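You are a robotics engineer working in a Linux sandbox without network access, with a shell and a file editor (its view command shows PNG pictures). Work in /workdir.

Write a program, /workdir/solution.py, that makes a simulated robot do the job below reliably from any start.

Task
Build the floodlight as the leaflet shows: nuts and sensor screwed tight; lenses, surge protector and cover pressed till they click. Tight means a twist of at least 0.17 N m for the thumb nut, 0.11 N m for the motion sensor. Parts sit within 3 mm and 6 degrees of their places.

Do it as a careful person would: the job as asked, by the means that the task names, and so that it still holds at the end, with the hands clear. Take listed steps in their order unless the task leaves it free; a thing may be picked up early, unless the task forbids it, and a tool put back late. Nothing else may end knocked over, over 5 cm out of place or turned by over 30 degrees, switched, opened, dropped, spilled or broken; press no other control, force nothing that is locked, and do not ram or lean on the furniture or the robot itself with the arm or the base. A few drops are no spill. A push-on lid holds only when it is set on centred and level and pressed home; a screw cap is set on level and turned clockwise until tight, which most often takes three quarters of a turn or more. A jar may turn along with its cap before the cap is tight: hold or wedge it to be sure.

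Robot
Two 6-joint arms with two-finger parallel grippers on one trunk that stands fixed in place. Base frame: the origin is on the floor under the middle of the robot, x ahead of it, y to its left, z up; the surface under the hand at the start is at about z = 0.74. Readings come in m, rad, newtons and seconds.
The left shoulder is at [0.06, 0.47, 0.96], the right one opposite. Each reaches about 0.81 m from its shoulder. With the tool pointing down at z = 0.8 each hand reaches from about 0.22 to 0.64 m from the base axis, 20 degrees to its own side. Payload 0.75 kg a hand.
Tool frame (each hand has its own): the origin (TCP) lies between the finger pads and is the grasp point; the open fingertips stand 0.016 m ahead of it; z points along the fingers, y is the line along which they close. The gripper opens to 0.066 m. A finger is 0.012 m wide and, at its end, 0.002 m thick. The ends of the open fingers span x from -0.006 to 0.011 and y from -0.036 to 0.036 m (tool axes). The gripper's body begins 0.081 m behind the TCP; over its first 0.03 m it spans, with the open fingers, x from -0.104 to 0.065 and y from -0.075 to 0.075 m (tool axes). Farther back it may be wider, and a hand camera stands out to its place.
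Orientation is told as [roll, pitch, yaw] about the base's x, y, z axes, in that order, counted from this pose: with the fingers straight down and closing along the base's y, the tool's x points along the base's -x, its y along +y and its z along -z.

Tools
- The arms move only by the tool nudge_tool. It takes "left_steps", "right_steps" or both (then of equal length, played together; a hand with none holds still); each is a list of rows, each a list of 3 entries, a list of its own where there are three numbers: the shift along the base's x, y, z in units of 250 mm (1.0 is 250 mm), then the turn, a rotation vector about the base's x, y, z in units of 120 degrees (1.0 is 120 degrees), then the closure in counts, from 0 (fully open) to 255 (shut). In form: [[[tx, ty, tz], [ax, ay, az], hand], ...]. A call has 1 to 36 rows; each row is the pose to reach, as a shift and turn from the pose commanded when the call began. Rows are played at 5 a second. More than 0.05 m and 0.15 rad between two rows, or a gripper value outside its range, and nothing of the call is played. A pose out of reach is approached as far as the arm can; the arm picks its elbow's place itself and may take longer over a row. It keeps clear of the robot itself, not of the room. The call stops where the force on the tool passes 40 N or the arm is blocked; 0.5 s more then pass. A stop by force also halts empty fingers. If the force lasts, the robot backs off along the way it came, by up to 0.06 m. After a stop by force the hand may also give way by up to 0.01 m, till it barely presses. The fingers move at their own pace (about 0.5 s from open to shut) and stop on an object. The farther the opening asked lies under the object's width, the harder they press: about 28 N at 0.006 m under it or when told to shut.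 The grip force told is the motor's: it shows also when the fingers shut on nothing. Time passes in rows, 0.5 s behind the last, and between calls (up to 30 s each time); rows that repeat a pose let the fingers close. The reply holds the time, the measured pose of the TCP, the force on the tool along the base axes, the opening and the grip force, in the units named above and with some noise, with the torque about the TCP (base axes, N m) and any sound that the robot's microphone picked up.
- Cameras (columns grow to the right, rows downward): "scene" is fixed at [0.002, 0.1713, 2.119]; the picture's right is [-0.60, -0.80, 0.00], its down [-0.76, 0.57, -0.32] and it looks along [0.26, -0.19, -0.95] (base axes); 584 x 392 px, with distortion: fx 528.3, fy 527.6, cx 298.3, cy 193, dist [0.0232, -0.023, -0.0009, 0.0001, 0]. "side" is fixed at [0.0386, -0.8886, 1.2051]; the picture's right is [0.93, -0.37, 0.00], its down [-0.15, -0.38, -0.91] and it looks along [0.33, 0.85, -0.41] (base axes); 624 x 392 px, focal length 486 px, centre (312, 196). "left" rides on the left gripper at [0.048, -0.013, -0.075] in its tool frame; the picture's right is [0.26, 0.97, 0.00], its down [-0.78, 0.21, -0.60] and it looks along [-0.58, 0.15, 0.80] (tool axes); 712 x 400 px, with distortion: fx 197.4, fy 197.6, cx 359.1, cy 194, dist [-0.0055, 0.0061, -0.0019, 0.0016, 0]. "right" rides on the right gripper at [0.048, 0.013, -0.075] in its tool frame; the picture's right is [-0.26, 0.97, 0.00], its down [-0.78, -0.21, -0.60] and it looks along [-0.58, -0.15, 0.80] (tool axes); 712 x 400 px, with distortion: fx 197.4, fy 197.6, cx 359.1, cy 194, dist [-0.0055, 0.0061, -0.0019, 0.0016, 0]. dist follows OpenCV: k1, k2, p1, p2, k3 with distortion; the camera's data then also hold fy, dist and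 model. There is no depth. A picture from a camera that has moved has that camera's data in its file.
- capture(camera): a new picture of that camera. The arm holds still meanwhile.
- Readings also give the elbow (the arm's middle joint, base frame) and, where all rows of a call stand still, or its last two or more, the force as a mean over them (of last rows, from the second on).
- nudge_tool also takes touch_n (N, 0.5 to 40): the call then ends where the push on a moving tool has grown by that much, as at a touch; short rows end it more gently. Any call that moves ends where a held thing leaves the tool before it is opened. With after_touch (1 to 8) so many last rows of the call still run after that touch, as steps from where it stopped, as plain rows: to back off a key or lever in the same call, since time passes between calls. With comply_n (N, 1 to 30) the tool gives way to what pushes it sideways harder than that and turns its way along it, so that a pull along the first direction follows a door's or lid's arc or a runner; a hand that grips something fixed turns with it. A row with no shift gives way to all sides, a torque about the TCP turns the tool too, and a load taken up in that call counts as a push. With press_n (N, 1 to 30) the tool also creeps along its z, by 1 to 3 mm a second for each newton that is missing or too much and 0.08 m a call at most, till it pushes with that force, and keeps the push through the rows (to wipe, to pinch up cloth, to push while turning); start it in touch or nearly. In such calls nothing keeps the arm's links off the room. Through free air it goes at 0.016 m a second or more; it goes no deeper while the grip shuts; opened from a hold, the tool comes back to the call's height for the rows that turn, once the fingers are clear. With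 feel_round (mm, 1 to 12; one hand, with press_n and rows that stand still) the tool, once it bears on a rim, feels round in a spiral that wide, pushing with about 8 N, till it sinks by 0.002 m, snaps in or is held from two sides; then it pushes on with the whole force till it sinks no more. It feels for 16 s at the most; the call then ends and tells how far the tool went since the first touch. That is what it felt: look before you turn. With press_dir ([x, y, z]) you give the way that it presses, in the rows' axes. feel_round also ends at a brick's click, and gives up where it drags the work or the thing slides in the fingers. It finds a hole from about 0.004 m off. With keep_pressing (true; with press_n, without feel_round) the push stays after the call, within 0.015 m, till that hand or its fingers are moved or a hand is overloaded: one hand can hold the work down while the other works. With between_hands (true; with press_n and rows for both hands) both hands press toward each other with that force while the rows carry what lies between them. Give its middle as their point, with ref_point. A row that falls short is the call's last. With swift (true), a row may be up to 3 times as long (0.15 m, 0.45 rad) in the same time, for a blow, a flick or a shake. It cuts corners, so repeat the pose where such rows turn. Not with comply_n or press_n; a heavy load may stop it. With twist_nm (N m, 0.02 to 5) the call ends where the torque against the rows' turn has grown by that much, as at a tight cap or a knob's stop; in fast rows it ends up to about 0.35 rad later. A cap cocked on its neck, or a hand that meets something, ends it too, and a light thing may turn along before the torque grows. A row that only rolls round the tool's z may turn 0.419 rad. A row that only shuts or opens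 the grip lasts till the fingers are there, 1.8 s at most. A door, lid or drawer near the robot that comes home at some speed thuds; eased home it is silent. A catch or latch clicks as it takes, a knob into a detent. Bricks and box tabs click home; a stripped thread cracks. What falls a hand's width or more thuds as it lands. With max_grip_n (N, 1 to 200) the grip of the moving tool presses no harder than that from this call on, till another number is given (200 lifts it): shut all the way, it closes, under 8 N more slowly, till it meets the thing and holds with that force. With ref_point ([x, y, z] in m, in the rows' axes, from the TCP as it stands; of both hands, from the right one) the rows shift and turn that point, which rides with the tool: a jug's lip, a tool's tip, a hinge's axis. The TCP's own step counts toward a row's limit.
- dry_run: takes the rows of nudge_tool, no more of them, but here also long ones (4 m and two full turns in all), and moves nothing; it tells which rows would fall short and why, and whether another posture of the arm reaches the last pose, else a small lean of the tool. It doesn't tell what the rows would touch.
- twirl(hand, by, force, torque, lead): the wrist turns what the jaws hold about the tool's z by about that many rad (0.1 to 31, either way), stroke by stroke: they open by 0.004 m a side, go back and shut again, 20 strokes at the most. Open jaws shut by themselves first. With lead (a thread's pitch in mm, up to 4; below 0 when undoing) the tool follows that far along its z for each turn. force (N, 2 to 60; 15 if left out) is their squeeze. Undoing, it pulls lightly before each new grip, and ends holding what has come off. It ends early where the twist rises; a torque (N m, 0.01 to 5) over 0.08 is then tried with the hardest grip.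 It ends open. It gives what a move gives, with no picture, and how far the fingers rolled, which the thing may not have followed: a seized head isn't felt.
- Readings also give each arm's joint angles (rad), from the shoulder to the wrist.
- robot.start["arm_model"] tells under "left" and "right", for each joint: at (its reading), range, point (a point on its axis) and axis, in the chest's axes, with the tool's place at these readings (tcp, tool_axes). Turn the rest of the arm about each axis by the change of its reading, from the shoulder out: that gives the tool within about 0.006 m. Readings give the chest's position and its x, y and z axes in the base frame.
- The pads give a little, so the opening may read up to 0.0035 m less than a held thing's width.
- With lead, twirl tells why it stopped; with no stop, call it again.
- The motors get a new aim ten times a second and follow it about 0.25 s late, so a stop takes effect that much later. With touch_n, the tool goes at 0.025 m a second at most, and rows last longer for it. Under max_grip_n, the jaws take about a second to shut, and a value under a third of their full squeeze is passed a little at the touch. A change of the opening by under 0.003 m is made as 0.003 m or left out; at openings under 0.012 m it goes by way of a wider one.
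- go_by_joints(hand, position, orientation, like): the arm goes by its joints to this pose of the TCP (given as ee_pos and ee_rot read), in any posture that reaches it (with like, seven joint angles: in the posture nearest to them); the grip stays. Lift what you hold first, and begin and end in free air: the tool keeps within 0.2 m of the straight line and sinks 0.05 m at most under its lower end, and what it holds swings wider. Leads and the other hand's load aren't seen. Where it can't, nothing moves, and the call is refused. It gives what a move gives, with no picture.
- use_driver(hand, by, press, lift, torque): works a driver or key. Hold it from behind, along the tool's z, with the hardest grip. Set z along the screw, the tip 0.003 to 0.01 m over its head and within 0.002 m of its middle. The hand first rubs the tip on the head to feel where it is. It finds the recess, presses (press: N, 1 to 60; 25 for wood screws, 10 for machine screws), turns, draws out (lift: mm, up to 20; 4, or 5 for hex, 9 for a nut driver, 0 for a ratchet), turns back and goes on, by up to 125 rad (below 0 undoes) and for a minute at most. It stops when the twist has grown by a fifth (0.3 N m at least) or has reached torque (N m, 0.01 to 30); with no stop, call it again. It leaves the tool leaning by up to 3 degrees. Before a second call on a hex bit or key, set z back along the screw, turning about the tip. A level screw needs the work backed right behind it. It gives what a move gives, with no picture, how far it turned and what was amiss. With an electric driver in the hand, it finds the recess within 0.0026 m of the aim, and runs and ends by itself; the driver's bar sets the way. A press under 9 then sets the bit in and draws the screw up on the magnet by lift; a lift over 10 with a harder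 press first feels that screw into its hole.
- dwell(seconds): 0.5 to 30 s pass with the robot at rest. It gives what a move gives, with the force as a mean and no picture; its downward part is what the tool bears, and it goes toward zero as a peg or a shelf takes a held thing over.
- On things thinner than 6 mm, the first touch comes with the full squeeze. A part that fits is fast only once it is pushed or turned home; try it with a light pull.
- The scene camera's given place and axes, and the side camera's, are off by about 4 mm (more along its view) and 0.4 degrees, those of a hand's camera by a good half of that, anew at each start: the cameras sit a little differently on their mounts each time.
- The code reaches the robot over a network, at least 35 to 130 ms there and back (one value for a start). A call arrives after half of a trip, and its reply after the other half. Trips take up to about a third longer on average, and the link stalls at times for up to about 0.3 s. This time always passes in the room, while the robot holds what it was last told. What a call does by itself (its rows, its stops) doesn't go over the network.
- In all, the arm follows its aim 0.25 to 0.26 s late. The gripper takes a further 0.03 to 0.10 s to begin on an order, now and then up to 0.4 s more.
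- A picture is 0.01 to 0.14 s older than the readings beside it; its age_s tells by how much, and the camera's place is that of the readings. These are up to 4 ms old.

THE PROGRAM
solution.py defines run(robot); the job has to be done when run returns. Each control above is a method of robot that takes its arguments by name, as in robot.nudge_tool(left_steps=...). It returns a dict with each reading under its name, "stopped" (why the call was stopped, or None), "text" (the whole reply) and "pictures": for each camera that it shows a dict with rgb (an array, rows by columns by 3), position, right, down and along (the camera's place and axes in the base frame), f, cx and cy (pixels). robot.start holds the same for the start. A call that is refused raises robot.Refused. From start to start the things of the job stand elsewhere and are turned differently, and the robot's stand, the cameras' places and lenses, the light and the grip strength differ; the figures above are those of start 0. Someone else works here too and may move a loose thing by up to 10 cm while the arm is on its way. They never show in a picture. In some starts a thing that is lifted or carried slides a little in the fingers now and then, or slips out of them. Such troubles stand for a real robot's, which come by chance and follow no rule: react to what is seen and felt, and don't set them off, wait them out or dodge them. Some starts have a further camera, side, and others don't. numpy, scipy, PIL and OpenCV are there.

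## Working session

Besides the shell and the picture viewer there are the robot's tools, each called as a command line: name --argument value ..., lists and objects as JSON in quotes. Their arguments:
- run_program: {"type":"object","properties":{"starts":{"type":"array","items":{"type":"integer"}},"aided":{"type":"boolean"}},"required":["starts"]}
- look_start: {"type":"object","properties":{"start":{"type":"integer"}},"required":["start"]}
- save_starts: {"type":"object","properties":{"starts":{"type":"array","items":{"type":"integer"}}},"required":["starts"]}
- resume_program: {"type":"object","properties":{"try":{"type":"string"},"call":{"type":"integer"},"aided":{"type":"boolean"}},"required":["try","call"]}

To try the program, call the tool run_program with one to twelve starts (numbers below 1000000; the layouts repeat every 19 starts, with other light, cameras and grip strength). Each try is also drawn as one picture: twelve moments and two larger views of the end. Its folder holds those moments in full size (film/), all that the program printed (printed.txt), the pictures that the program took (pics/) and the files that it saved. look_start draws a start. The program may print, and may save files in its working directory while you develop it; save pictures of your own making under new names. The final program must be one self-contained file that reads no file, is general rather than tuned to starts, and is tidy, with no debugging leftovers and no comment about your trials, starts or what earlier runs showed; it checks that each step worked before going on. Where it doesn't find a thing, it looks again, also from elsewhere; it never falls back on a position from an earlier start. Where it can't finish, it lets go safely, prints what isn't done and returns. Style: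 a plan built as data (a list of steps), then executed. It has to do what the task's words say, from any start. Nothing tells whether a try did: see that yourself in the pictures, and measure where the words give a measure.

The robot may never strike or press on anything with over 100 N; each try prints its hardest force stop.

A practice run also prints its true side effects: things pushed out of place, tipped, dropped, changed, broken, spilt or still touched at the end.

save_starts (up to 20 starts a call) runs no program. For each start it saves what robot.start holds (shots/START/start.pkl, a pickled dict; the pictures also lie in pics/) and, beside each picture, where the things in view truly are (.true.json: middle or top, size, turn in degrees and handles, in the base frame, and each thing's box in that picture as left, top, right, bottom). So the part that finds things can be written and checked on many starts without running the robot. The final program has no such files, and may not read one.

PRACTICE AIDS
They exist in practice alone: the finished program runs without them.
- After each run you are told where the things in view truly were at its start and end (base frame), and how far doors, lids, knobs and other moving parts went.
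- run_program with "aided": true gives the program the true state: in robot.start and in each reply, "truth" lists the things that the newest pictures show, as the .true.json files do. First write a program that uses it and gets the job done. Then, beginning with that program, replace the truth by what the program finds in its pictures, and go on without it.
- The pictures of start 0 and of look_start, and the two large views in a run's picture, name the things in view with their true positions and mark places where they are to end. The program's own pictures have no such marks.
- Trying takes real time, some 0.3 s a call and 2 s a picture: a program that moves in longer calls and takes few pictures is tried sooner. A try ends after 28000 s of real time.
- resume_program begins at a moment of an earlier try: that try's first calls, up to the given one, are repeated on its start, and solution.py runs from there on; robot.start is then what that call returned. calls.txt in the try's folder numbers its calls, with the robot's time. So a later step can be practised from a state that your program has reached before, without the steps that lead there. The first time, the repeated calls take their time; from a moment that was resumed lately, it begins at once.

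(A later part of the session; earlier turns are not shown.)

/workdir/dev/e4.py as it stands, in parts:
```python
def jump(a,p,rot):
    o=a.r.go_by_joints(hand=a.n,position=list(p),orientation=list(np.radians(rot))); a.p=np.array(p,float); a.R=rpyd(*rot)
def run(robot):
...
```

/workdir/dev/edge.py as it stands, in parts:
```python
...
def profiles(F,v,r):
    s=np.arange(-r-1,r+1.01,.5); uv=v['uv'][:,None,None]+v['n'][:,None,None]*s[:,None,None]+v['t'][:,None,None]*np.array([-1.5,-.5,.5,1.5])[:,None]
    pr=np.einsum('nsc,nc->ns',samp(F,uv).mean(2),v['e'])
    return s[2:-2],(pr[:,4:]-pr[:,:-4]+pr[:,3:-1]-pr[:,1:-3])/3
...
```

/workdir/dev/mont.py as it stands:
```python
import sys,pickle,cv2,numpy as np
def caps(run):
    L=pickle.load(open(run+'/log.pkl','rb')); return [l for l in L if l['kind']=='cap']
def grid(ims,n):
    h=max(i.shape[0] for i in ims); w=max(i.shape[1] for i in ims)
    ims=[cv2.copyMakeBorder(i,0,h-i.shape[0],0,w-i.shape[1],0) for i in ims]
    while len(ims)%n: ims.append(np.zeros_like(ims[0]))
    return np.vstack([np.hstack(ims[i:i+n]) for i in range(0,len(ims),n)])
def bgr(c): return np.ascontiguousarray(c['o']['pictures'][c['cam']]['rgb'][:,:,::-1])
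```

View /workdir/v/a.png

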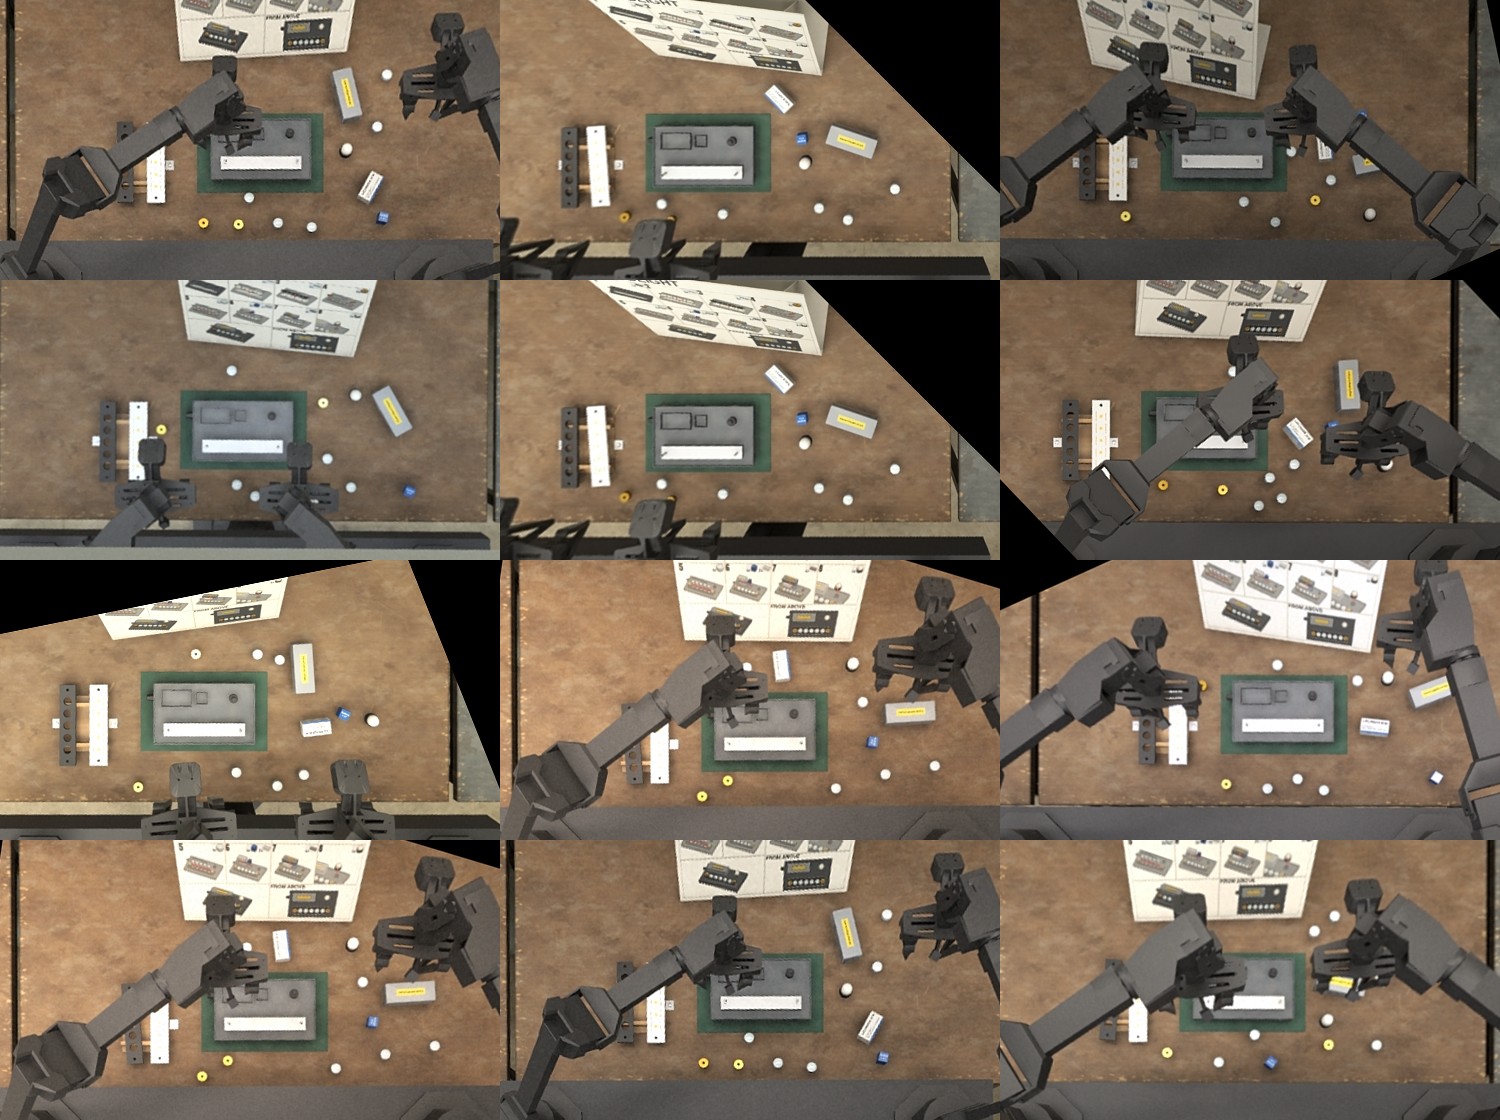

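```bash
cd /workdir; df -h . | tail -1; du -sh runs/* shots; mkdir -p src; cat > src/a_geom.py <<'EOF'
"""Builds the floodlight in the order of its leaflet.

The fixed camera tells roughly where things lie. Each hand camera then fits edge models to what it
sees: the floodlight's body and the fingers calibrate the arm, and the part in the fingers tells how
it is held. The soft joints are steered one by one across their friction.

Lengths are millimetres, angles radians and poses 4 x 4 matrices. A part's frame has its origin in
the middle of its underside, z up and y along its longer side.
"""
import itertools
from dataclasses import dataclass, field

import cv2
import numpy as np
from scipy.spatial import ConvexHull
from scipy.spatial.transform import Rotation

DEG = np.pi / 180
TABLE = 740.0
UP = np.array([0.0, 0.0, 1.0])


class Trouble(Exception):
    """A step has not worked."""


# ---------------------------------------------------------------------------------------- geometry

def pose(shift=(0, 0, 0), turn=(0, 0, 0)):
    """The pose with that origin and that rotation vector or matrix."""
    result = np.eye(4)
    turn = np.array(turn, float)
    result[:3, :3] = turn if turn.ndim == 2 else cv2.Rodrigues(turn)[0]
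    result[:3, 3] = shift
    return result


def level(x, y, z, yaw=0.0):
    return pose((x, y, z), (0, 0, yaw))


def raised(frame, height):
    return level(0, 0, height) @ frame


def inverse(frame):
    return pose(-frame[:3, 3] @ frame[:3, :3], frame[:3, :3].T)


def carry(frame, points):
    return np.asarray(points) @ frame[:3, :3].T + frame[:3, 3]


def rotation_vector(matrix):
    return Rotation.from_matrix(matrix[:3, :3]).as_rotvec()


def twist(frame):
    """A pose as six numbers: its shift and its rotation vector."""
    return np.r_[frame[:3, 3], rotation_vector(frame)]


def untwist(six):
    return pose(six[:3], six[3:])


def difference(goal, start):
    """The shift and the turn from one pose to another, along the base's axes."""
    return np.r_[goal[:3, 3] - start[:3, 3], rotation_vector(goal[:3, :3] @ start[:3, :3].T)]


def heading(frame):
    return np.arctan2(frame[1, 0], frame[0, 0])


def slant(frame):
    return np.arccos(np.clip(frame[2, 2], -1, 1))


def apart(first, second):
    """The distance between two poses as seen from above."""
    return np.linalg.norm(first[:2, 3] - second[:2, 3])


def unit(vectors):
    return vectors / (np.linalg.norm(vectors, axis=-1, keepdims=True) + 1e-12)


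def spread(x, y, z, roll, pitch, yaw):
    """The covariance of a twist from its deviations in millimetres and degrees."""
    return np.diag([x, y, z, roll * DEG, pitch * DEG, yaw * DEG]) ** 2


FINGERS_DOWN = pose(turn=(0, np.pi, 0))


EOF
cat > src/b_shapes.py <<'EOF'
# ------------------------------------------------------------------------------------------ shapes

def line_samples(start, end, step):
    start, end = np.array(start, float), np.array(end, float)
    count = int(np.linalg.norm(end - start) / step + 0.5)
    shares = (np.arange(count)[:, None] + 0.5) / max(count, 1)
    return start + shares * (end - start), np.tile(unit(end - start), (count, 1))


def circle_samples(centre, radius, height, step):
    angles = np.linspace(0, 2 * np.pi, max(6, int(2 * np.pi * radius / step)), endpoint=False)
    cos, sin = np.cos(angles), np.sin(angles)
    return np.c_[centre + radius * np.c_[cos, sin], np.full(len(cos), height)], np.c_[-sin, cos, 0 * cos]


def slab_span(eye, rays, low, high):
    """Where rays enter and leave the room between parallel planes."""
    first, second = (low - eye) / rays, (high - eye) / rays
    return np.minimum(first, second), np.maximum(first, second)


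def tube_span(eye, rays, centre, radius):
    """Where rays enter and leave an endless upright tube."""
    offset = eye[:2] - centre
    square, linear = (rays[:, :2] ** 2).sum(1), rays[:, :2] @ offset
    under_root = linear ** 2 - square * (offset @ offset - radius ** 2)
    root = np.sqrt(np.maximum(under_root, 0))
    return np.where(under_root > 0, (-linear - root) / square, np.inf), (root - linear) / square


class Block:
    """An upright box (two half sizes) or cylinder (a radius), with its rough colours and its holes."""

    def __init__(self, centre, half, heights, top, side=None, holes=()):
        self.centre, self.half = np.array(centre, float), np.array(half, float)
        self.low, self.high = heights
        self.top = np.ones(3) * top
        self.side = self.top / 2 if side is None else np.ones(3) * side
        self.holes = holes

    def cast(self, eye, rays):
        """The depth and the colour at which each ray meets the block."""
        lid, floor = slab_span(eye[2], rays[:, 2], self.low, self.high)
        if self.half.ndim:
            near, far = slab_span(eye[:2], rays[:, :2], self.centre - self.half, self.centre + self.half)
            near, far = near.max(1), far.min(1)
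        else:
            near, far = tube_span(eye, rays, self.centre, self.half)
        depth, on_top = np.maximum(near, lid), lid >= near
        depth[(depth > np.minimum(far, floor)) | (depth < 0)] = np.inf
        for centre, radius in self.holes:
            near, far = tube_span(eye, rays, np.array(centre), radius)
            inside = on_top & (near < lid) & (lid < far)
            depth[inside] = np.where(far < floor, far, np.inf)[inside]
            on_top &= ~inside
        return depth, np.where(on_top[:, None], self.top, self.side)

    def curves(self, eye, step):
        """Points and tangents on all that may show as an edge from the eye."""
        if self.half.ndim:
            corners = self.centre + self.half * [(1, 1), (-1, 1), (-1, -1), (1, -1)]
        else:
            offset = eye[:2] - self.centre
            opening = np.arccos(min(1.0, self.half / np.linalg.norm(offset)))
            angles = np.arctan2(offset[1], offset[0]) + np.array([-opening, opening])
            corners = self.centre + self.half * np.c_[np.cos(angles), np.sin(angles)]
        for corner in corners:
            yield line_samples((*corner, self.low), (*corner, self.high), step)
        for height in (self.high, self.low) if self.high - self.low > 1 else (self.high,):
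            for centre, radius in self.holes:
                yield circle_samples(centre, radius, height, step)
            if self.half.ndim:
                for start, end in zip(corners, np.roll(corners, 1, 0)):
                    yield line_samples((*start, height), (*end, height), step)
            else:
                yield circle_samples(self.centre, self.half, height, step)


class Hull:
    """The convex hull of some corners; only the listed edges are known well enough to be fitted."""

    def __init__(self, corners, colour, edges=()):
        self.planes = ConvexHull(corners).equations
        self.colour, self.edges = np.ones(3) * colour, edges

    def cast(self, eye, rays):
        slopes = rays @ self.planes[:, :3].T + 1e-12
        depths = -(self.planes[:, :3] @ eye + self.planes[:, 3]) / slopes
        near, far = np.where(slopes < 0, depths, 0).max(1), np.where(slopes > 0, depths, np.inf).min(1)
        return np.where(near < far, near, np.inf), np.tile(self.colour, (len(rays), 1))

    def curves(self, eye, step):
        for start, end in self.edges:
            yield line_samples(start, end, step / 2)


def walls(centre, half, thickness, heights):
    """The four walls of a rim or a pocket."""
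    (x, y), (depth, width), inset = centre, half, thickness / 2
    return [block for sign in (-1, 1) for block in (
        Block((x + sign * (depth - inset), y), (inset, width), heights, 135, 55),
        Block((x, y + sign * (width - inset)), (depth, inset), heights, 135, 55))]


def dome(radius, base, top, colour, layers):
    """Half an ellipsoid as a stack of discs."""
    angles = np.arange(1, layers + 1) / (layers + 1) * np.pi / 2
    return [Block((0, 0), radius * np.cos(a), (base, base + (top - base) * np.sin(a)), colour, colour)
            for a in angles]


def finger_shape(opening):
    """Both fingers in the tool's frame: exact on their inner faces, generous elsewhere."""
    face = [(8.8, 0, 15.5), (-1.2, 0, 15.5), (-9.6, 0, -35), (-13.5, 0, -56), (23, 0, -42)]
    back = [(10.5, 3, 16.5), (-1.2, 3, 15.5), (-13.5, 30, -56), (26, 30, -40)]
    root = [(x, y, z) for x, z in ((-14, -54), (-14, -90), (33, -90), (33, -48), (26, -39)) for y in (0, 48)]
    hulls = []
    for sign in (-1, 1):
        inner, outer, block = ((np.array(points) + (0, opening / 2, 0)) * (1, sign, 1)
                               for points in (face, back, root))
        hulls += [Hull(np.r_[inner, outer], 42, (inner[0:2], inner[1:3])), Hull(block, 42)]
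    return hulls


WOOD = np.array([130.0, 98.0, 72.0])
ROW_X, STUD_Y, LENS_PITCH = -37.0, 88.0, 30.0
FLOOR_Z, PAD_Z, STUD_Z, POCKET_Z, BOSS_Z = 23.0, 33.0, 50.0, 29.0, 31.0

MAT_SHAPE = [Block((0, 0), (100, 160), (2.9, 3), (62, 95, 72), (62, 95, 72))]
BODY_SHAPE = [
    Block((0, 0), (75, 125), (18, FLOOR_Z), 115, 55),
    Block((ROW_X, 0), (15.75, 99.8), (FLOOR_Z, PAD_Z), 225, 90),
    Block((38, -72), 10.9, (FLOOR_Z, BOSS_Z), 45, 42),
    Block((38, -72), 5, (BOSS_Z, 40), 45, 45),
    *[Block((ROW_X, y), 2.9, (PAD_Z, STUD_Z - 1), 160, 160) for y in (-STUD_Y, STUD_Y)],
    *walls((0, 0), (75, 125), 2.5, (FLOOR_Z, 27.1)),
    *walls((38, 68.2), (20.7, 37.8), 1.8, (FLOOR_Z, POCKET_Z)),
    *walls((38, 6.1), (14.9, 14.9), 2.2, (FLOOR_Z, POCKET_Z)),
    Hull(list(itertools.product((-74, 74), (-124, 124), (3, 18))), 55),
    Hull(list(itertools.product((28, 48), (125, 144), (8, 26))), 55),
]
BOARD_SHAPE = [Block((0, 0), (22.1, 100.1), (0, 3), 240, 170, [((0, y), 3.3) for y in (-STUD_Y, STUD_Y)])]
PLATE_SHAPE = [Block((0, 0), (20, 100), (0, 6), 70, 32,
                     [((0, y), 3.2) for y in (-STUD_Y, STUD_Y)]
                     + [((0, n * LENS_PITCH), 10) for n in range(-2, 3)])]
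NUT_SHAPE = [Block((0, 0), 12.2, (3, 13), (220, 165, 40), (110, 70, 12), [((0, 0), 3)])]
LENS_SHAPE = [Block((0, 0), 12, (5, 15.5), (215, 222, 220), (150, 155, 152)),
              *dome(12, 15.5, 18, (215, 222, 220), 2)]
SURGE_SHAPE = [Block((0, 0), (12, 12), (0, 24), (58, 92, 155), (35, 55, 100))]
DRIVER_SHAPE = [Block((0, 0), (18, 35), (0, 22), 235, 130)]
COVER_SHAPE = [Block((0, 0), (24, 60.5), (0, 30), 165, 85)]
SENSOR_SHAPE = [Block((0, 0), 15.8, (0, 14), 38, 32), *dome(13.5, 14, 29, (220, 212, 198), 6)]


EOF
cat > src/c_vision.py <<'EOF'
# ------------------------------------------------------------------------------------------ vision

CHANNELS = np.array([[1 / 3, 1 / 3, 1 / 3], [1.2, -1.2, 0], [0.6, 0.6, -1.2]])


@dataclass
class Edges:
    """Samples on the visible edges of a shape."""
    points: np.ndarray      # in the shape's frame
    pixels: np.ndarray
    normals: np.ndarray     # across the edge, in the picture
    contrast: np.ndarray    # the change of the channels that is expected along the normal
    slopes: np.ndarray      # pixels along the normal for each part of the shape's twist


@dataclass
class Fit:
    """Where a shape was found, how surely, and which share of its edges the picture bears out."""
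    pose: np.ndarray
    covariance: np.ndarray
    score: float


def sample(image, pixels):
    grid = pixels.reshape(len(pixels), -1, 2).astype(np.float32)
    values = cv2.remap(image, grid, None, cv2.INTER_LINEAR, borderMode=cv2.BORDER_REPLICATE)
    return values.reshape(pixels.shape[:-1] + image.shape[2:])


class View:
    """A picture with its camera. A scene is a list of (shape, pose) pairs."""

    def __init__(self, picture):
        axes = np.array([picture["right"], picture["down"], picture["along"]]).T
        self.pose = pose(np.array(picture["position"]) * 1000, rotation_vector(axes))
        self.focal = np.array([picture["f"], picture.get("fy", picture["f"])])
        self.centre = np.array([picture["cx"], picture["cy"]])
        self.distortion = picture.get("dist", np.zeros(5))
        self.rgb = np.asarray(picture["rgb"], np.float32)
        self.channels = (self.rgb @ CHANNELS.T).astype(np.float32)
        self.foreground = []

    def project(self, points):
        local = carry(inverse(self.pose), points)
        depth = np.maximum(local[..., 2], 1e-3)
        x, y = np.clip(local[..., 0] / depth, -3, 3), np.clip(local[..., 1] / depth, -3, 3)
        (k1, k2, p1, p2, k3), r = self.distortion, x * x + y * y
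        gain = 1 + r * (k1 + r * (k2 + r * k3))
        return self.centre + self.focal * np.stack([x * gain + 2 * p1 * x * y + p2 * (r + 2 * x * x),
                                                    y * gain + 2 * p2 * x * y + p1 * (r + 2 * y * y)], -1)

    def shows(self, pixels):
        return ((pixels > 4) & (pixels < np.array(self.rgb.shape[1::-1]) - 5)).all(-1)

    def cast(self, scene, rays):
        """The depth and the colour that the scene has along each ray."""
        depth, colour = np.full(len(rays), np.inf), np.tile(WOOD, (len(rays), 1))
        for shape, frame in scene:
            eye, local = carry(inverse(frame), self.pose[:3, 3]), rays @ frame[:3, :3] + 1e-12
            for solid in shape:
                own_depth, own_colour = solid.cast(eye, local)
                nearer = own_depth < depth
                depth[nearer], colour[nearer] = own_depth[nearer], own_colour[nearer]
        return depth, colour

    def edges(self, shape, frame, scene):
        """The edges that the shape should show at that pose among the other things."""
        eye = carry(inverse(frame), self.pose[:3, 3])
        step = 4 * np.linalg.norm(eye) / self.focal[0]
        points, tangents = map(np.vstack, zip(*[c for solid in shape for c in solid.curves(eye, step)]))
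        seen = self.shows(self.project(carry(frame, points)))
        points, tangents = points[seen], tangents[seen]
        across = unit(np.cross(points - eye, tangents))
        pixels = self.project(carry(frame, points))
        motion = np.stack([self.project(carry(frame, points + d)) - pixels for d in np.eye(3) / 20], -1) * 20
        normals = unit(np.einsum("nij,nj->ni", motion, tangents))[:, ::-1] * (1, -1)
        normals *= np.sign(np.einsum("ni,nij,nj->n", normals, motion, across))[:, None]
        slopes = np.einsum("ni,nij->nj", normals, motion)
        rays = np.vstack([unit(points - eye) + side * across for side in (3e-4, -3e-4)]) @ frame[:3, :3].T
        depth, colour = self.cast([(shape, frame), *scene, *self.foreground], rays)
        contrast = (colour[:len(points)] - colour[len(points):]) @ CHANNELS.T
        keep = depth.reshape(2, -1).min(0) > np.linalg.norm(points - eye, axis=1) - 1.2
        keep &= np.linalg.norm(contrast, axis=1) > 12
        return Edges(points[keep], pixels[keep], normals[keep], contrast[keep],
                     np.c_[slopes, np.cross(points, slopes)][keep])

    def measure(self, edges, reach):
        """How far along its normal each edge really lies, and how strong it is."""
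        steps = np.arange(-reach - 1.5, reach + 1.6, 0.5)
        normals = edges.normals[:, None, None]
        pixels = (edges.pixels[:, None, None] + normals * steps[:, None, None]
                  + normals[..., ::-1] * (1, -1) * np.array([[-1.5], [-0.5], [0.5], [1.5]]))
        profile = np.einsum("nsc,nc->ns", sample(self.channels, pixels).mean(2), unit(edges.contrast))
        rise = (profile[:, 4:] + profile[:, 3:-1] - profile[:, 1:-3] - profile[:, :-4]) / 3
        before, here, after, steps = rise[:, :-2], rise[:, 1:-1], rise[:, 2:], steps[3:-3]
        peaks = np.where((here >= before) & (here > after), np.maximum(here, 0), 0)
        offsets = steps + 0.25 * np.clip((before - after) / np.minimum(before - 2 * here + after, -1e-6), -1, 1)
        best = np.arange(len(peaks)), (peaks * np.exp(-(steps / reach) ** 2)).argmax(1)
        return offsets[best], peaks[best]

    def search(self, edges, frame, covariance, blur):
        """The twist, drawn from that covariance, under which the edges suit the picture best."""
        random = np.random.default_rng(0)
        chosen = random.permutation(len(edges.points))[:250]
        points, wanted = edges.points[chosen], unit(edges.contrast[chosen])
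        wanted = np.c_[wanted * edges.normals[chosen, :1], wanted * edges.normals[chosen, 1:]]
        weights = np.minimum(np.linalg.norm(edges.contrast[chosen], axis=1), 120)
        mean = np.zeros(6)
        for sigma in np.geomspace(blur, 1.0, int(3 + blur)):
            smooth = cv2.GaussianBlur(self.channels, (0, 0), sigma) * (sigma / 8)
            twists = random.multivariate_normal(mean, covariance, 600)
            moved = points @ Rotation.from_rotvec(-twists[:, 3:]).as_matrix() + twists[:, None, :3]
            pixels = self.project(carry(frame, moved))
            rise = np.concatenate([sample(cv2.Sobel(smooth, -1, *d), pixels) for d in ((1, 0), (0, 1))], -1)
            best = twists[np.argsort(np.tanh((rise * wanted).sum(2) / 14) @ weights)[-40:]]
            mean, covariance = best.mean(0), 1.3 * np.cov(best.T)
        return mean

    def fit(self, shape, frame, covariance, scene=()):
        """Finds a shape near the expected pose; the covariance is that of a twist in its own frame."""
        edges = self.edges(shape, frame, scene)
        if len(edges.points) < 8:
            return Fit(frame, covariance, 0.0)
        doubt = np.sqrt(np.einsum("ni,ij,nj->n", edges.slopes, covariance, edges.slopes).mean())
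        change = self.search(edges, frame, covariance, min(0.7 * doubt, 7)) if doubt > 2 else np.zeros(6)
        prior = np.linalg.inv(covariance)
        for reach in (4, 3, 2, 2):
            edges = self.edges(shape, frame @ untwist(change), scene)
            if len(edges.points) < 8:
                return Fit(frame, covariance, 0.0)
            offsets, strength = self.measure(edges, reach)
            misses = offsets
            for _ in range(6):
                weights = 1.5 * strength ** 2 / (strength ** 2 + 100) / (1 + (4 * misses / reach) ** 2)
                information = prior + edges.slopes.T @ (edges.slopes * weights[:, None])
                step = np.linalg.solve(information, edges.slopes.T @ (weights * offsets) - prior @ change)
                misses = offsets - edges.slopes @ step
            change = change + step
        borne_out = np.clip(strength / 6 - 0.3, 0, 1) * np.clip(2 - 1.5 * np.abs(misses), 0, 1)
        score = np.average(borne_out, weights=np.minimum(np.linalg.norm(edges.contrast, axis=1), 80))
        return Fit(frame @ untwist(change), np.linalg.inv(information), score)


EOF
cat > dev/lib.py <<'EOF'
import glob,sys,pickle,json,os
sys.path.insert(0,'/workdir/dev')
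for _f in sorted(glob.glob('/workdir/src/*.py')): exec(compile(open(_f).read(),_f,'exec'),globals())
from mont import grid,caps
np.set_printoptions(suppress=True,linewidth=200,precision=2)
def draw(view,items,scene=(),sc=2,crop=None,gamma=.8):
    im=cv2.resize((255*(view.rgb/255)**gamma).astype(np.uint8)[:,:,::-1],None,fx=sc,fy=sc,interpolation=cv2.INTER_CUBIC)
    for i,(sh,fr) in enumerate(items):
        e=view.edges(sh,fr,[x for j,x in enumerate(items) if j!=i]+list(scene))
        if not len(e.points): continue
        off,st=view.measure(e,2)
        for (x,y),r,s in zip(e.pixels,off,st): cv2.circle(im,(int((x+.5)*sc),int((y+.5)*sc)),1,(0,255,0) if abs(r)<.8 and s>4 else (0,0,255),-1)
    if crop is not None:
        x,y,w,h=crop; x=int(np.clip(x-w/2,0,view.rgb.shape[1]-w)); y=int(np.clip(y-h/2,0,view.rgb.shape[0]-h)); im=im[int(y*sc):int((y+h)*sc),int(x*sc):int((x+w)*sc)]
    return np.ascontiguousarray(im[::-1,::-1])
def start(s): return pickle.load(open(f'/workdir/shots/{s}/start.pkl','rb'))
def truth(s):
    seen={}
    for f in glob.glob(f'/workdir/shots/{s}/pics/*.true.json'):
        for t in json.load(open(f))['things']: seen[t['name'],tuple(t['centre'])]=t
    return list(seen.values())
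def nominal_mount(n):
    s=1 if n=='left' else -1
    return pose((47.7,-12.6*s,-75.15),rotation_vector(np.array([[.2562*s,.9666,0],[-.7755,.2056*s,-.5969],[-.577,.1529*s,.8023]]).T))
EOF
cat > dev/t1.py <<'EOF'
from lib import *
import time
ims=[];R={'left':[],'right':[]}; t=time.time()
for s in range(59):
    st=start(s)
    for n in R:
        v=View(st['pictures'][n]); v.pose=nominal_mount(n); sh=finger_shape(66.1)
        f=v.fit(sh,pose(),spread(2.5,2.5,2.5,.05,.05,.05)); R[n].append(np.r_[twist(f.pose)[:3],f.score,np.sqrt(np.diag(f.covariance))[:3]])
        if s==1: ims.append(draw(v,[(sh,f.pose)],sc=1))
for n in R: a=np.array(R[n]); print(n,np.median(a,0),a.std(0),np.sort(a[:,3])[:10])
print(time.time()-t)
C=[c for c in caps('runs/004_start0') if c['tag']=='finger']
for i,c in enumerate(C):
    n=c['cam']; v=View(c['o']['pictures'][n]); v.pose=nominal_mount(n); sh=finger_shape([66.1,40,22.1,0.01][i%4])
    if i%4<2: f=v.fit(sh,pose(),spread(2.5,2.5,2.5,.05,.05,.05)); print(n,twist(f.pose),f.score)
    if i%4==0: f0=f
    U,V=np.meshgrid(np.arange(712),np.arange(400)); rays=unit(np.stack([(U-359.1)/197.4,(V-194)/197.6,U*0+1],-1).reshape(-1,3))@v.pose[:3,:3].T
    m=np.isfinite(v.cast([(sh,f0.pose)],rays)[0]).reshape(400,712); v.rgb[m]+=(40,0,0); v.rgb=np.clip(v.rgb,0,255)
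    if i in (0,2,5,7): ims.append(draw(v,[(sh,f0.pose)],sc=1))
cv2.imwrite('v/a.png',grid(ims,2))
EOF
python3 dev/t1.py
```

```text
/dev/vda        252G  1.9G   80G   3% /
40M	runs/002_start0
84M	runs/003_start0
26M	runs/004_start0
21M	runs/005_start0
264M	shots
left [-0.01 -0.23  0.94  0.98  0.21  0.08  0.3 ] [1.76 1.31 2.2  0.03 0.03 0.01 0.03] [0.85 0.86 0.9  0.9  0.93 0.93 0.94 0.94 0.94 0.94]
right [-0.54 -0.33  1.14  0.98  0.21  0.08  0.29] [2.33 1.79 2.12 0.11 0.02 0.01 0.11] [0.47 0.55 0.68 0.7  0.7  0.75 0.86 0.86 0.89 0.89]
13.2506685256958
left [-1.98 -3.25  5.69 -0.   -0.    0.  ] 0.7661448533712727
left [ 1.07 -1.98 -0.71 -0.   -0.    0.  ] 0.7178380805275504
right [ 3.1  -0.66 -2.85  0.   -0.   -0.  ] 0.9961793898283041
right [ 3.27 -0.62 -3.11  0.    0.   -0.  ] 0.6335892066026719
```

View /workdir/v/a.png

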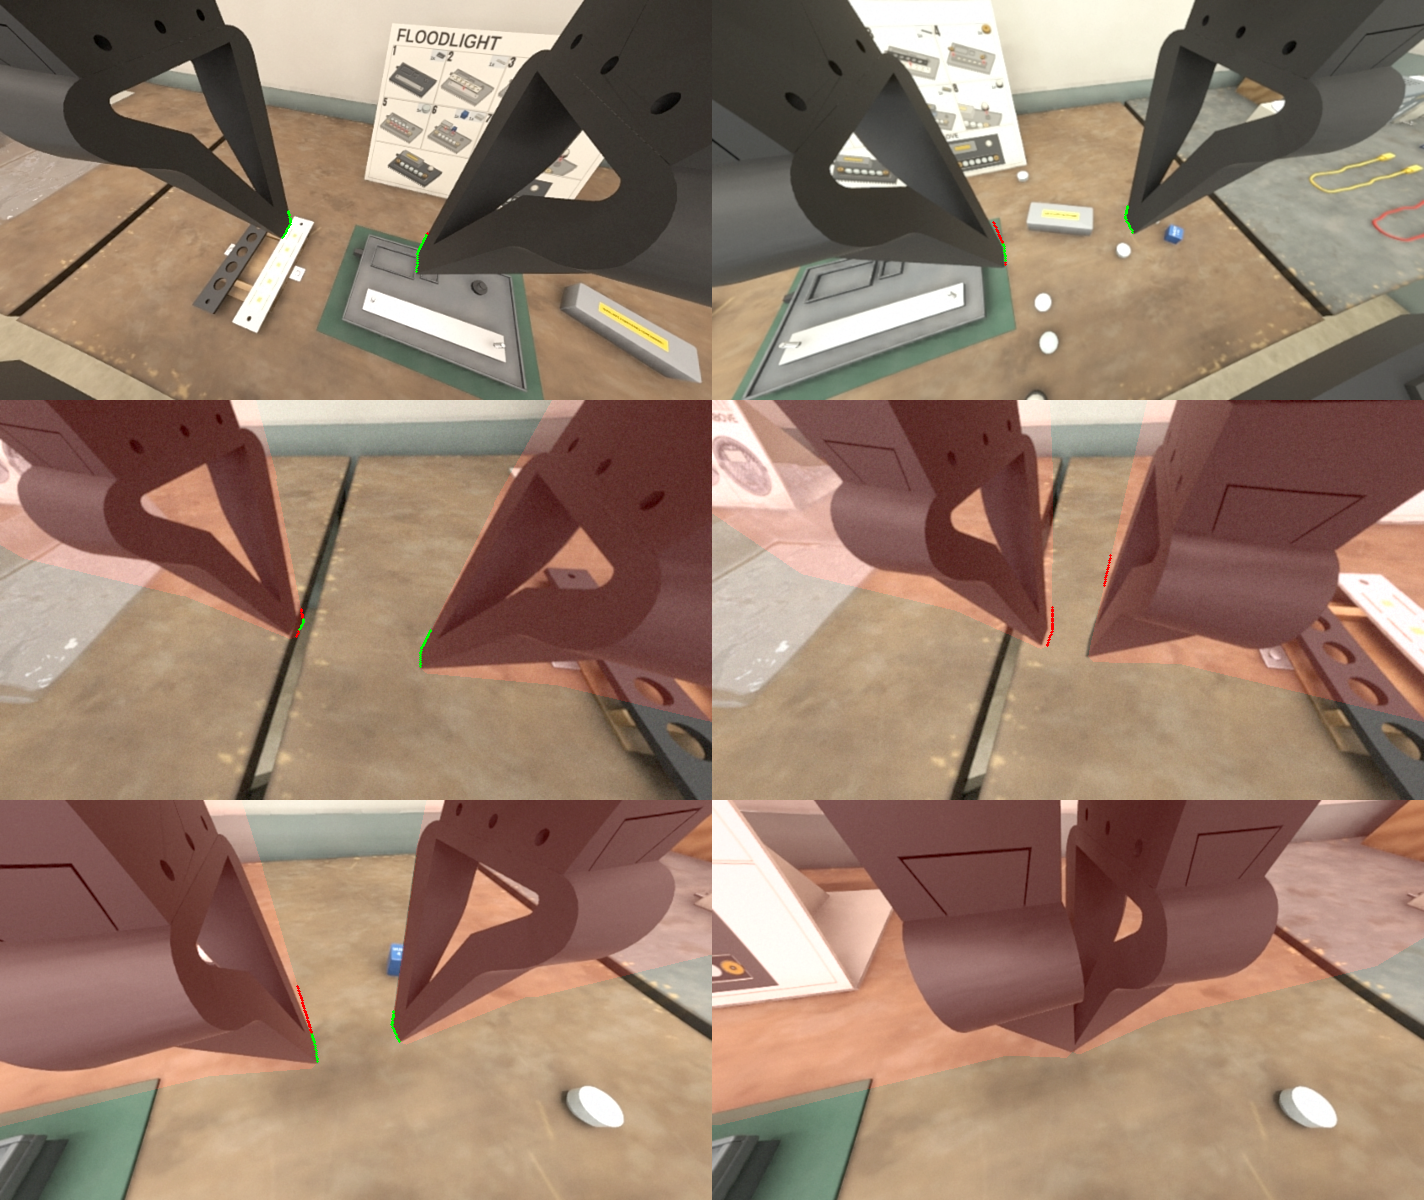

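```bash
cd /workdir; cat > dev/t2.py <<'EOF'
from lib import *
from scipy.optimize import minimize
def fs(opening,x):
    c=[(x[0],0,15.5),(-1.2,0,15.5),(x[1],0,-50),(x[0],x[2],15.5),(x[3],x[4],-25),(x[3],0,-25),(-1.2,x[2],15.5)]
    root=[(x_,y,z) for x_,z in ((-11,-50),(-11,-90),(33,-90),(33,-50),(16,-25)) for y in (0,26 if z<-30 else 12)]
    h=[]
    for s in (-1,1):
        a,b=((np.array(p)+(0,opening/2,0))*(1,s,1) for p in (c,root)); h+=[Hull(a,42,(a[0:2],a[1:3],a[3:5])),Hull(b,42)]
    return h
V=[]
for s in (0,2,3,4,5,7,8):
    for n in ('left','right'):
        v=View(start(s)['pictures'][n]); v.pose=nominal_mount(n); f=v.fit(finger_shape(66.1),pose(),spread(2.5,2.5,2.5,.05,.05,.05))
        if f.score>.93: V.append([v,66.1,f.pose])
C=[c for c in caps('runs/004_start0') if c['tag']=='finger']
for i in (1,2,5,6):
    n=C[i]['cam']; v=View(C[i]['o']['pictures'][n]); v.pose=nominal_mount(n); V.append([v,[66.1,40,22.1][i%4],pose((1,-2,-.7) if n=='left' else (3.1,-.66,-2.85))])
x=np.array([8.8,-11.3,1.5,18.4,14.])
for it,r in enumerate((8,8,6,5,4,3,3,2,2)):
    A=[];B=[]
    for k,(v,w,T) in enumerate(V):
        e=v.edges(fs(w,x),T,[]); off,st=v.measure(e,r); 
        def near(xx):
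            segs=[s for h in fs(w,xx) for s in h.edges]; Q=[a+np.clip((e.points-a)@(b-a)/((b-a)@(b-a)),0,1)[:,None]*(b-a) for a,b in segs]
            Q=np.array(Q); return Q[np.linalg.norm(Q-e.points,axis=2).argmin(0),np.arange(len(e.points))]
        K=np.array([((near(x+d)-e.points)*e.slopes[:,:3]).sum(1)/.01 for d in np.eye(5)*.01]).T
        J=np.zeros((len(off),5+6*len(V))); J[:,:5]=K; J[:,5+6*k:11+6*k]=e.slopes; A.append(J); B.append(np.c_[off,st])
    A=np.vstack(A); off,st=np.vstack(B).T; d=np.zeros(A.shape[1]); P=np.diag([.01]*5+[.01,.01,.01,5e4,5e4,5e4]*len(V)); cur=np.r_[np.zeros(5),np.ravel([twist(T) for _,_,T in V])]
    for _ in range(8):
        w=st**2/(st**2+100)/(1+(4*(off-A@d)/r)**2); d=np.linalg.solve(A.T@(A*w[:,None])+P,A.T@(w*off)-P@cur)
    x+=d[:5]
    for k in range(len(V)): V[k][2]=V[k][2]@untwist(d[5+6*k:11+6*k])
    print(x,np.median(abs(off-A@d)))
for v,w,T in V: print(w,twist(T)*[1,1,1,57,57,57])
cv2.imwrite('v/a.png',grid([draw(v,[(fs(w,x),T)],sc=1) for v,w,T in (V[0],V[-1])],2))
EOF
python3 dev/t2.py
```

```text
[  9.77 -12.09  -2.64  19.32  10.2 ] 0.20114299811650213
[ 10.21 -11.45  -2.58  20.13   9.26] 0.08778251745549603
[  9.99 -10.93  -2.64  20.27   9.09] 0.12138588889876711
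[ 10.26 -11.    -2.62  20.41   8.59] 0.0721496245164658
[ 10.53 -10.82  -2.63  20.38   8.6 ] 0.07129630974988763
[ 11.05 -10.72  -2.56  20.36   8.61] 0.07172081388099533
[ 11.14 -10.67  -2.54  20.55   8.05] 0.068084887519273
[ 11.1  -11.6   -2.57  20.38   8.78] 0.0420154559026725
[ 10.27 -11.72  -2.77  20.44   8.64] 0.05708647627498278
66.1 [-0.09 -3.41 -0.49 -0.01 -0.    0.02]
66.1 [-0.54 -2.68 -1.98  0.   -0.   -0.01]
66.1 [-0.3   2.18 -1.48 -0.01  0.    0.03]
66.1 [ 0.04 -1.6  -1.23 -0.01 -0.    0.04]
66.1 [ 1.09  5.58 -0.76  0.   -0.   -0.01]
66.1 [-2.17 -2.77  0.78 -0.    0.    0.01]
66.1 [ 2.83  1.53 -1.94 -0.01 -0.    0.04]
66.1 [-1.75 -3.27  1.07 -0.    0.   -0.  ]
66.1 [-0.28  2.    1.58 -0.    0.    0.01]
66.1 [-2.19 -1.19  3.06  0.    0.   -0.02]
66.1 [-0.5   1.51  1.97  0.01 -0.   -0.04]
66.1 [-1.39 -1.98 -2.17 -0.   -0.   -0.  ]
40 [ 0.44 -3.77 -0.12 -0.   -0.    0.  ]
22.1 [ 0.82 -4.11  0.37 -0.   -0.    0.  ]
40 [ 1.59  1.49  0.6   0.   -0.   -0.  ]
22.1 [ 1.51 -0.21  0.5  -0.   -0.    0.  ]
```

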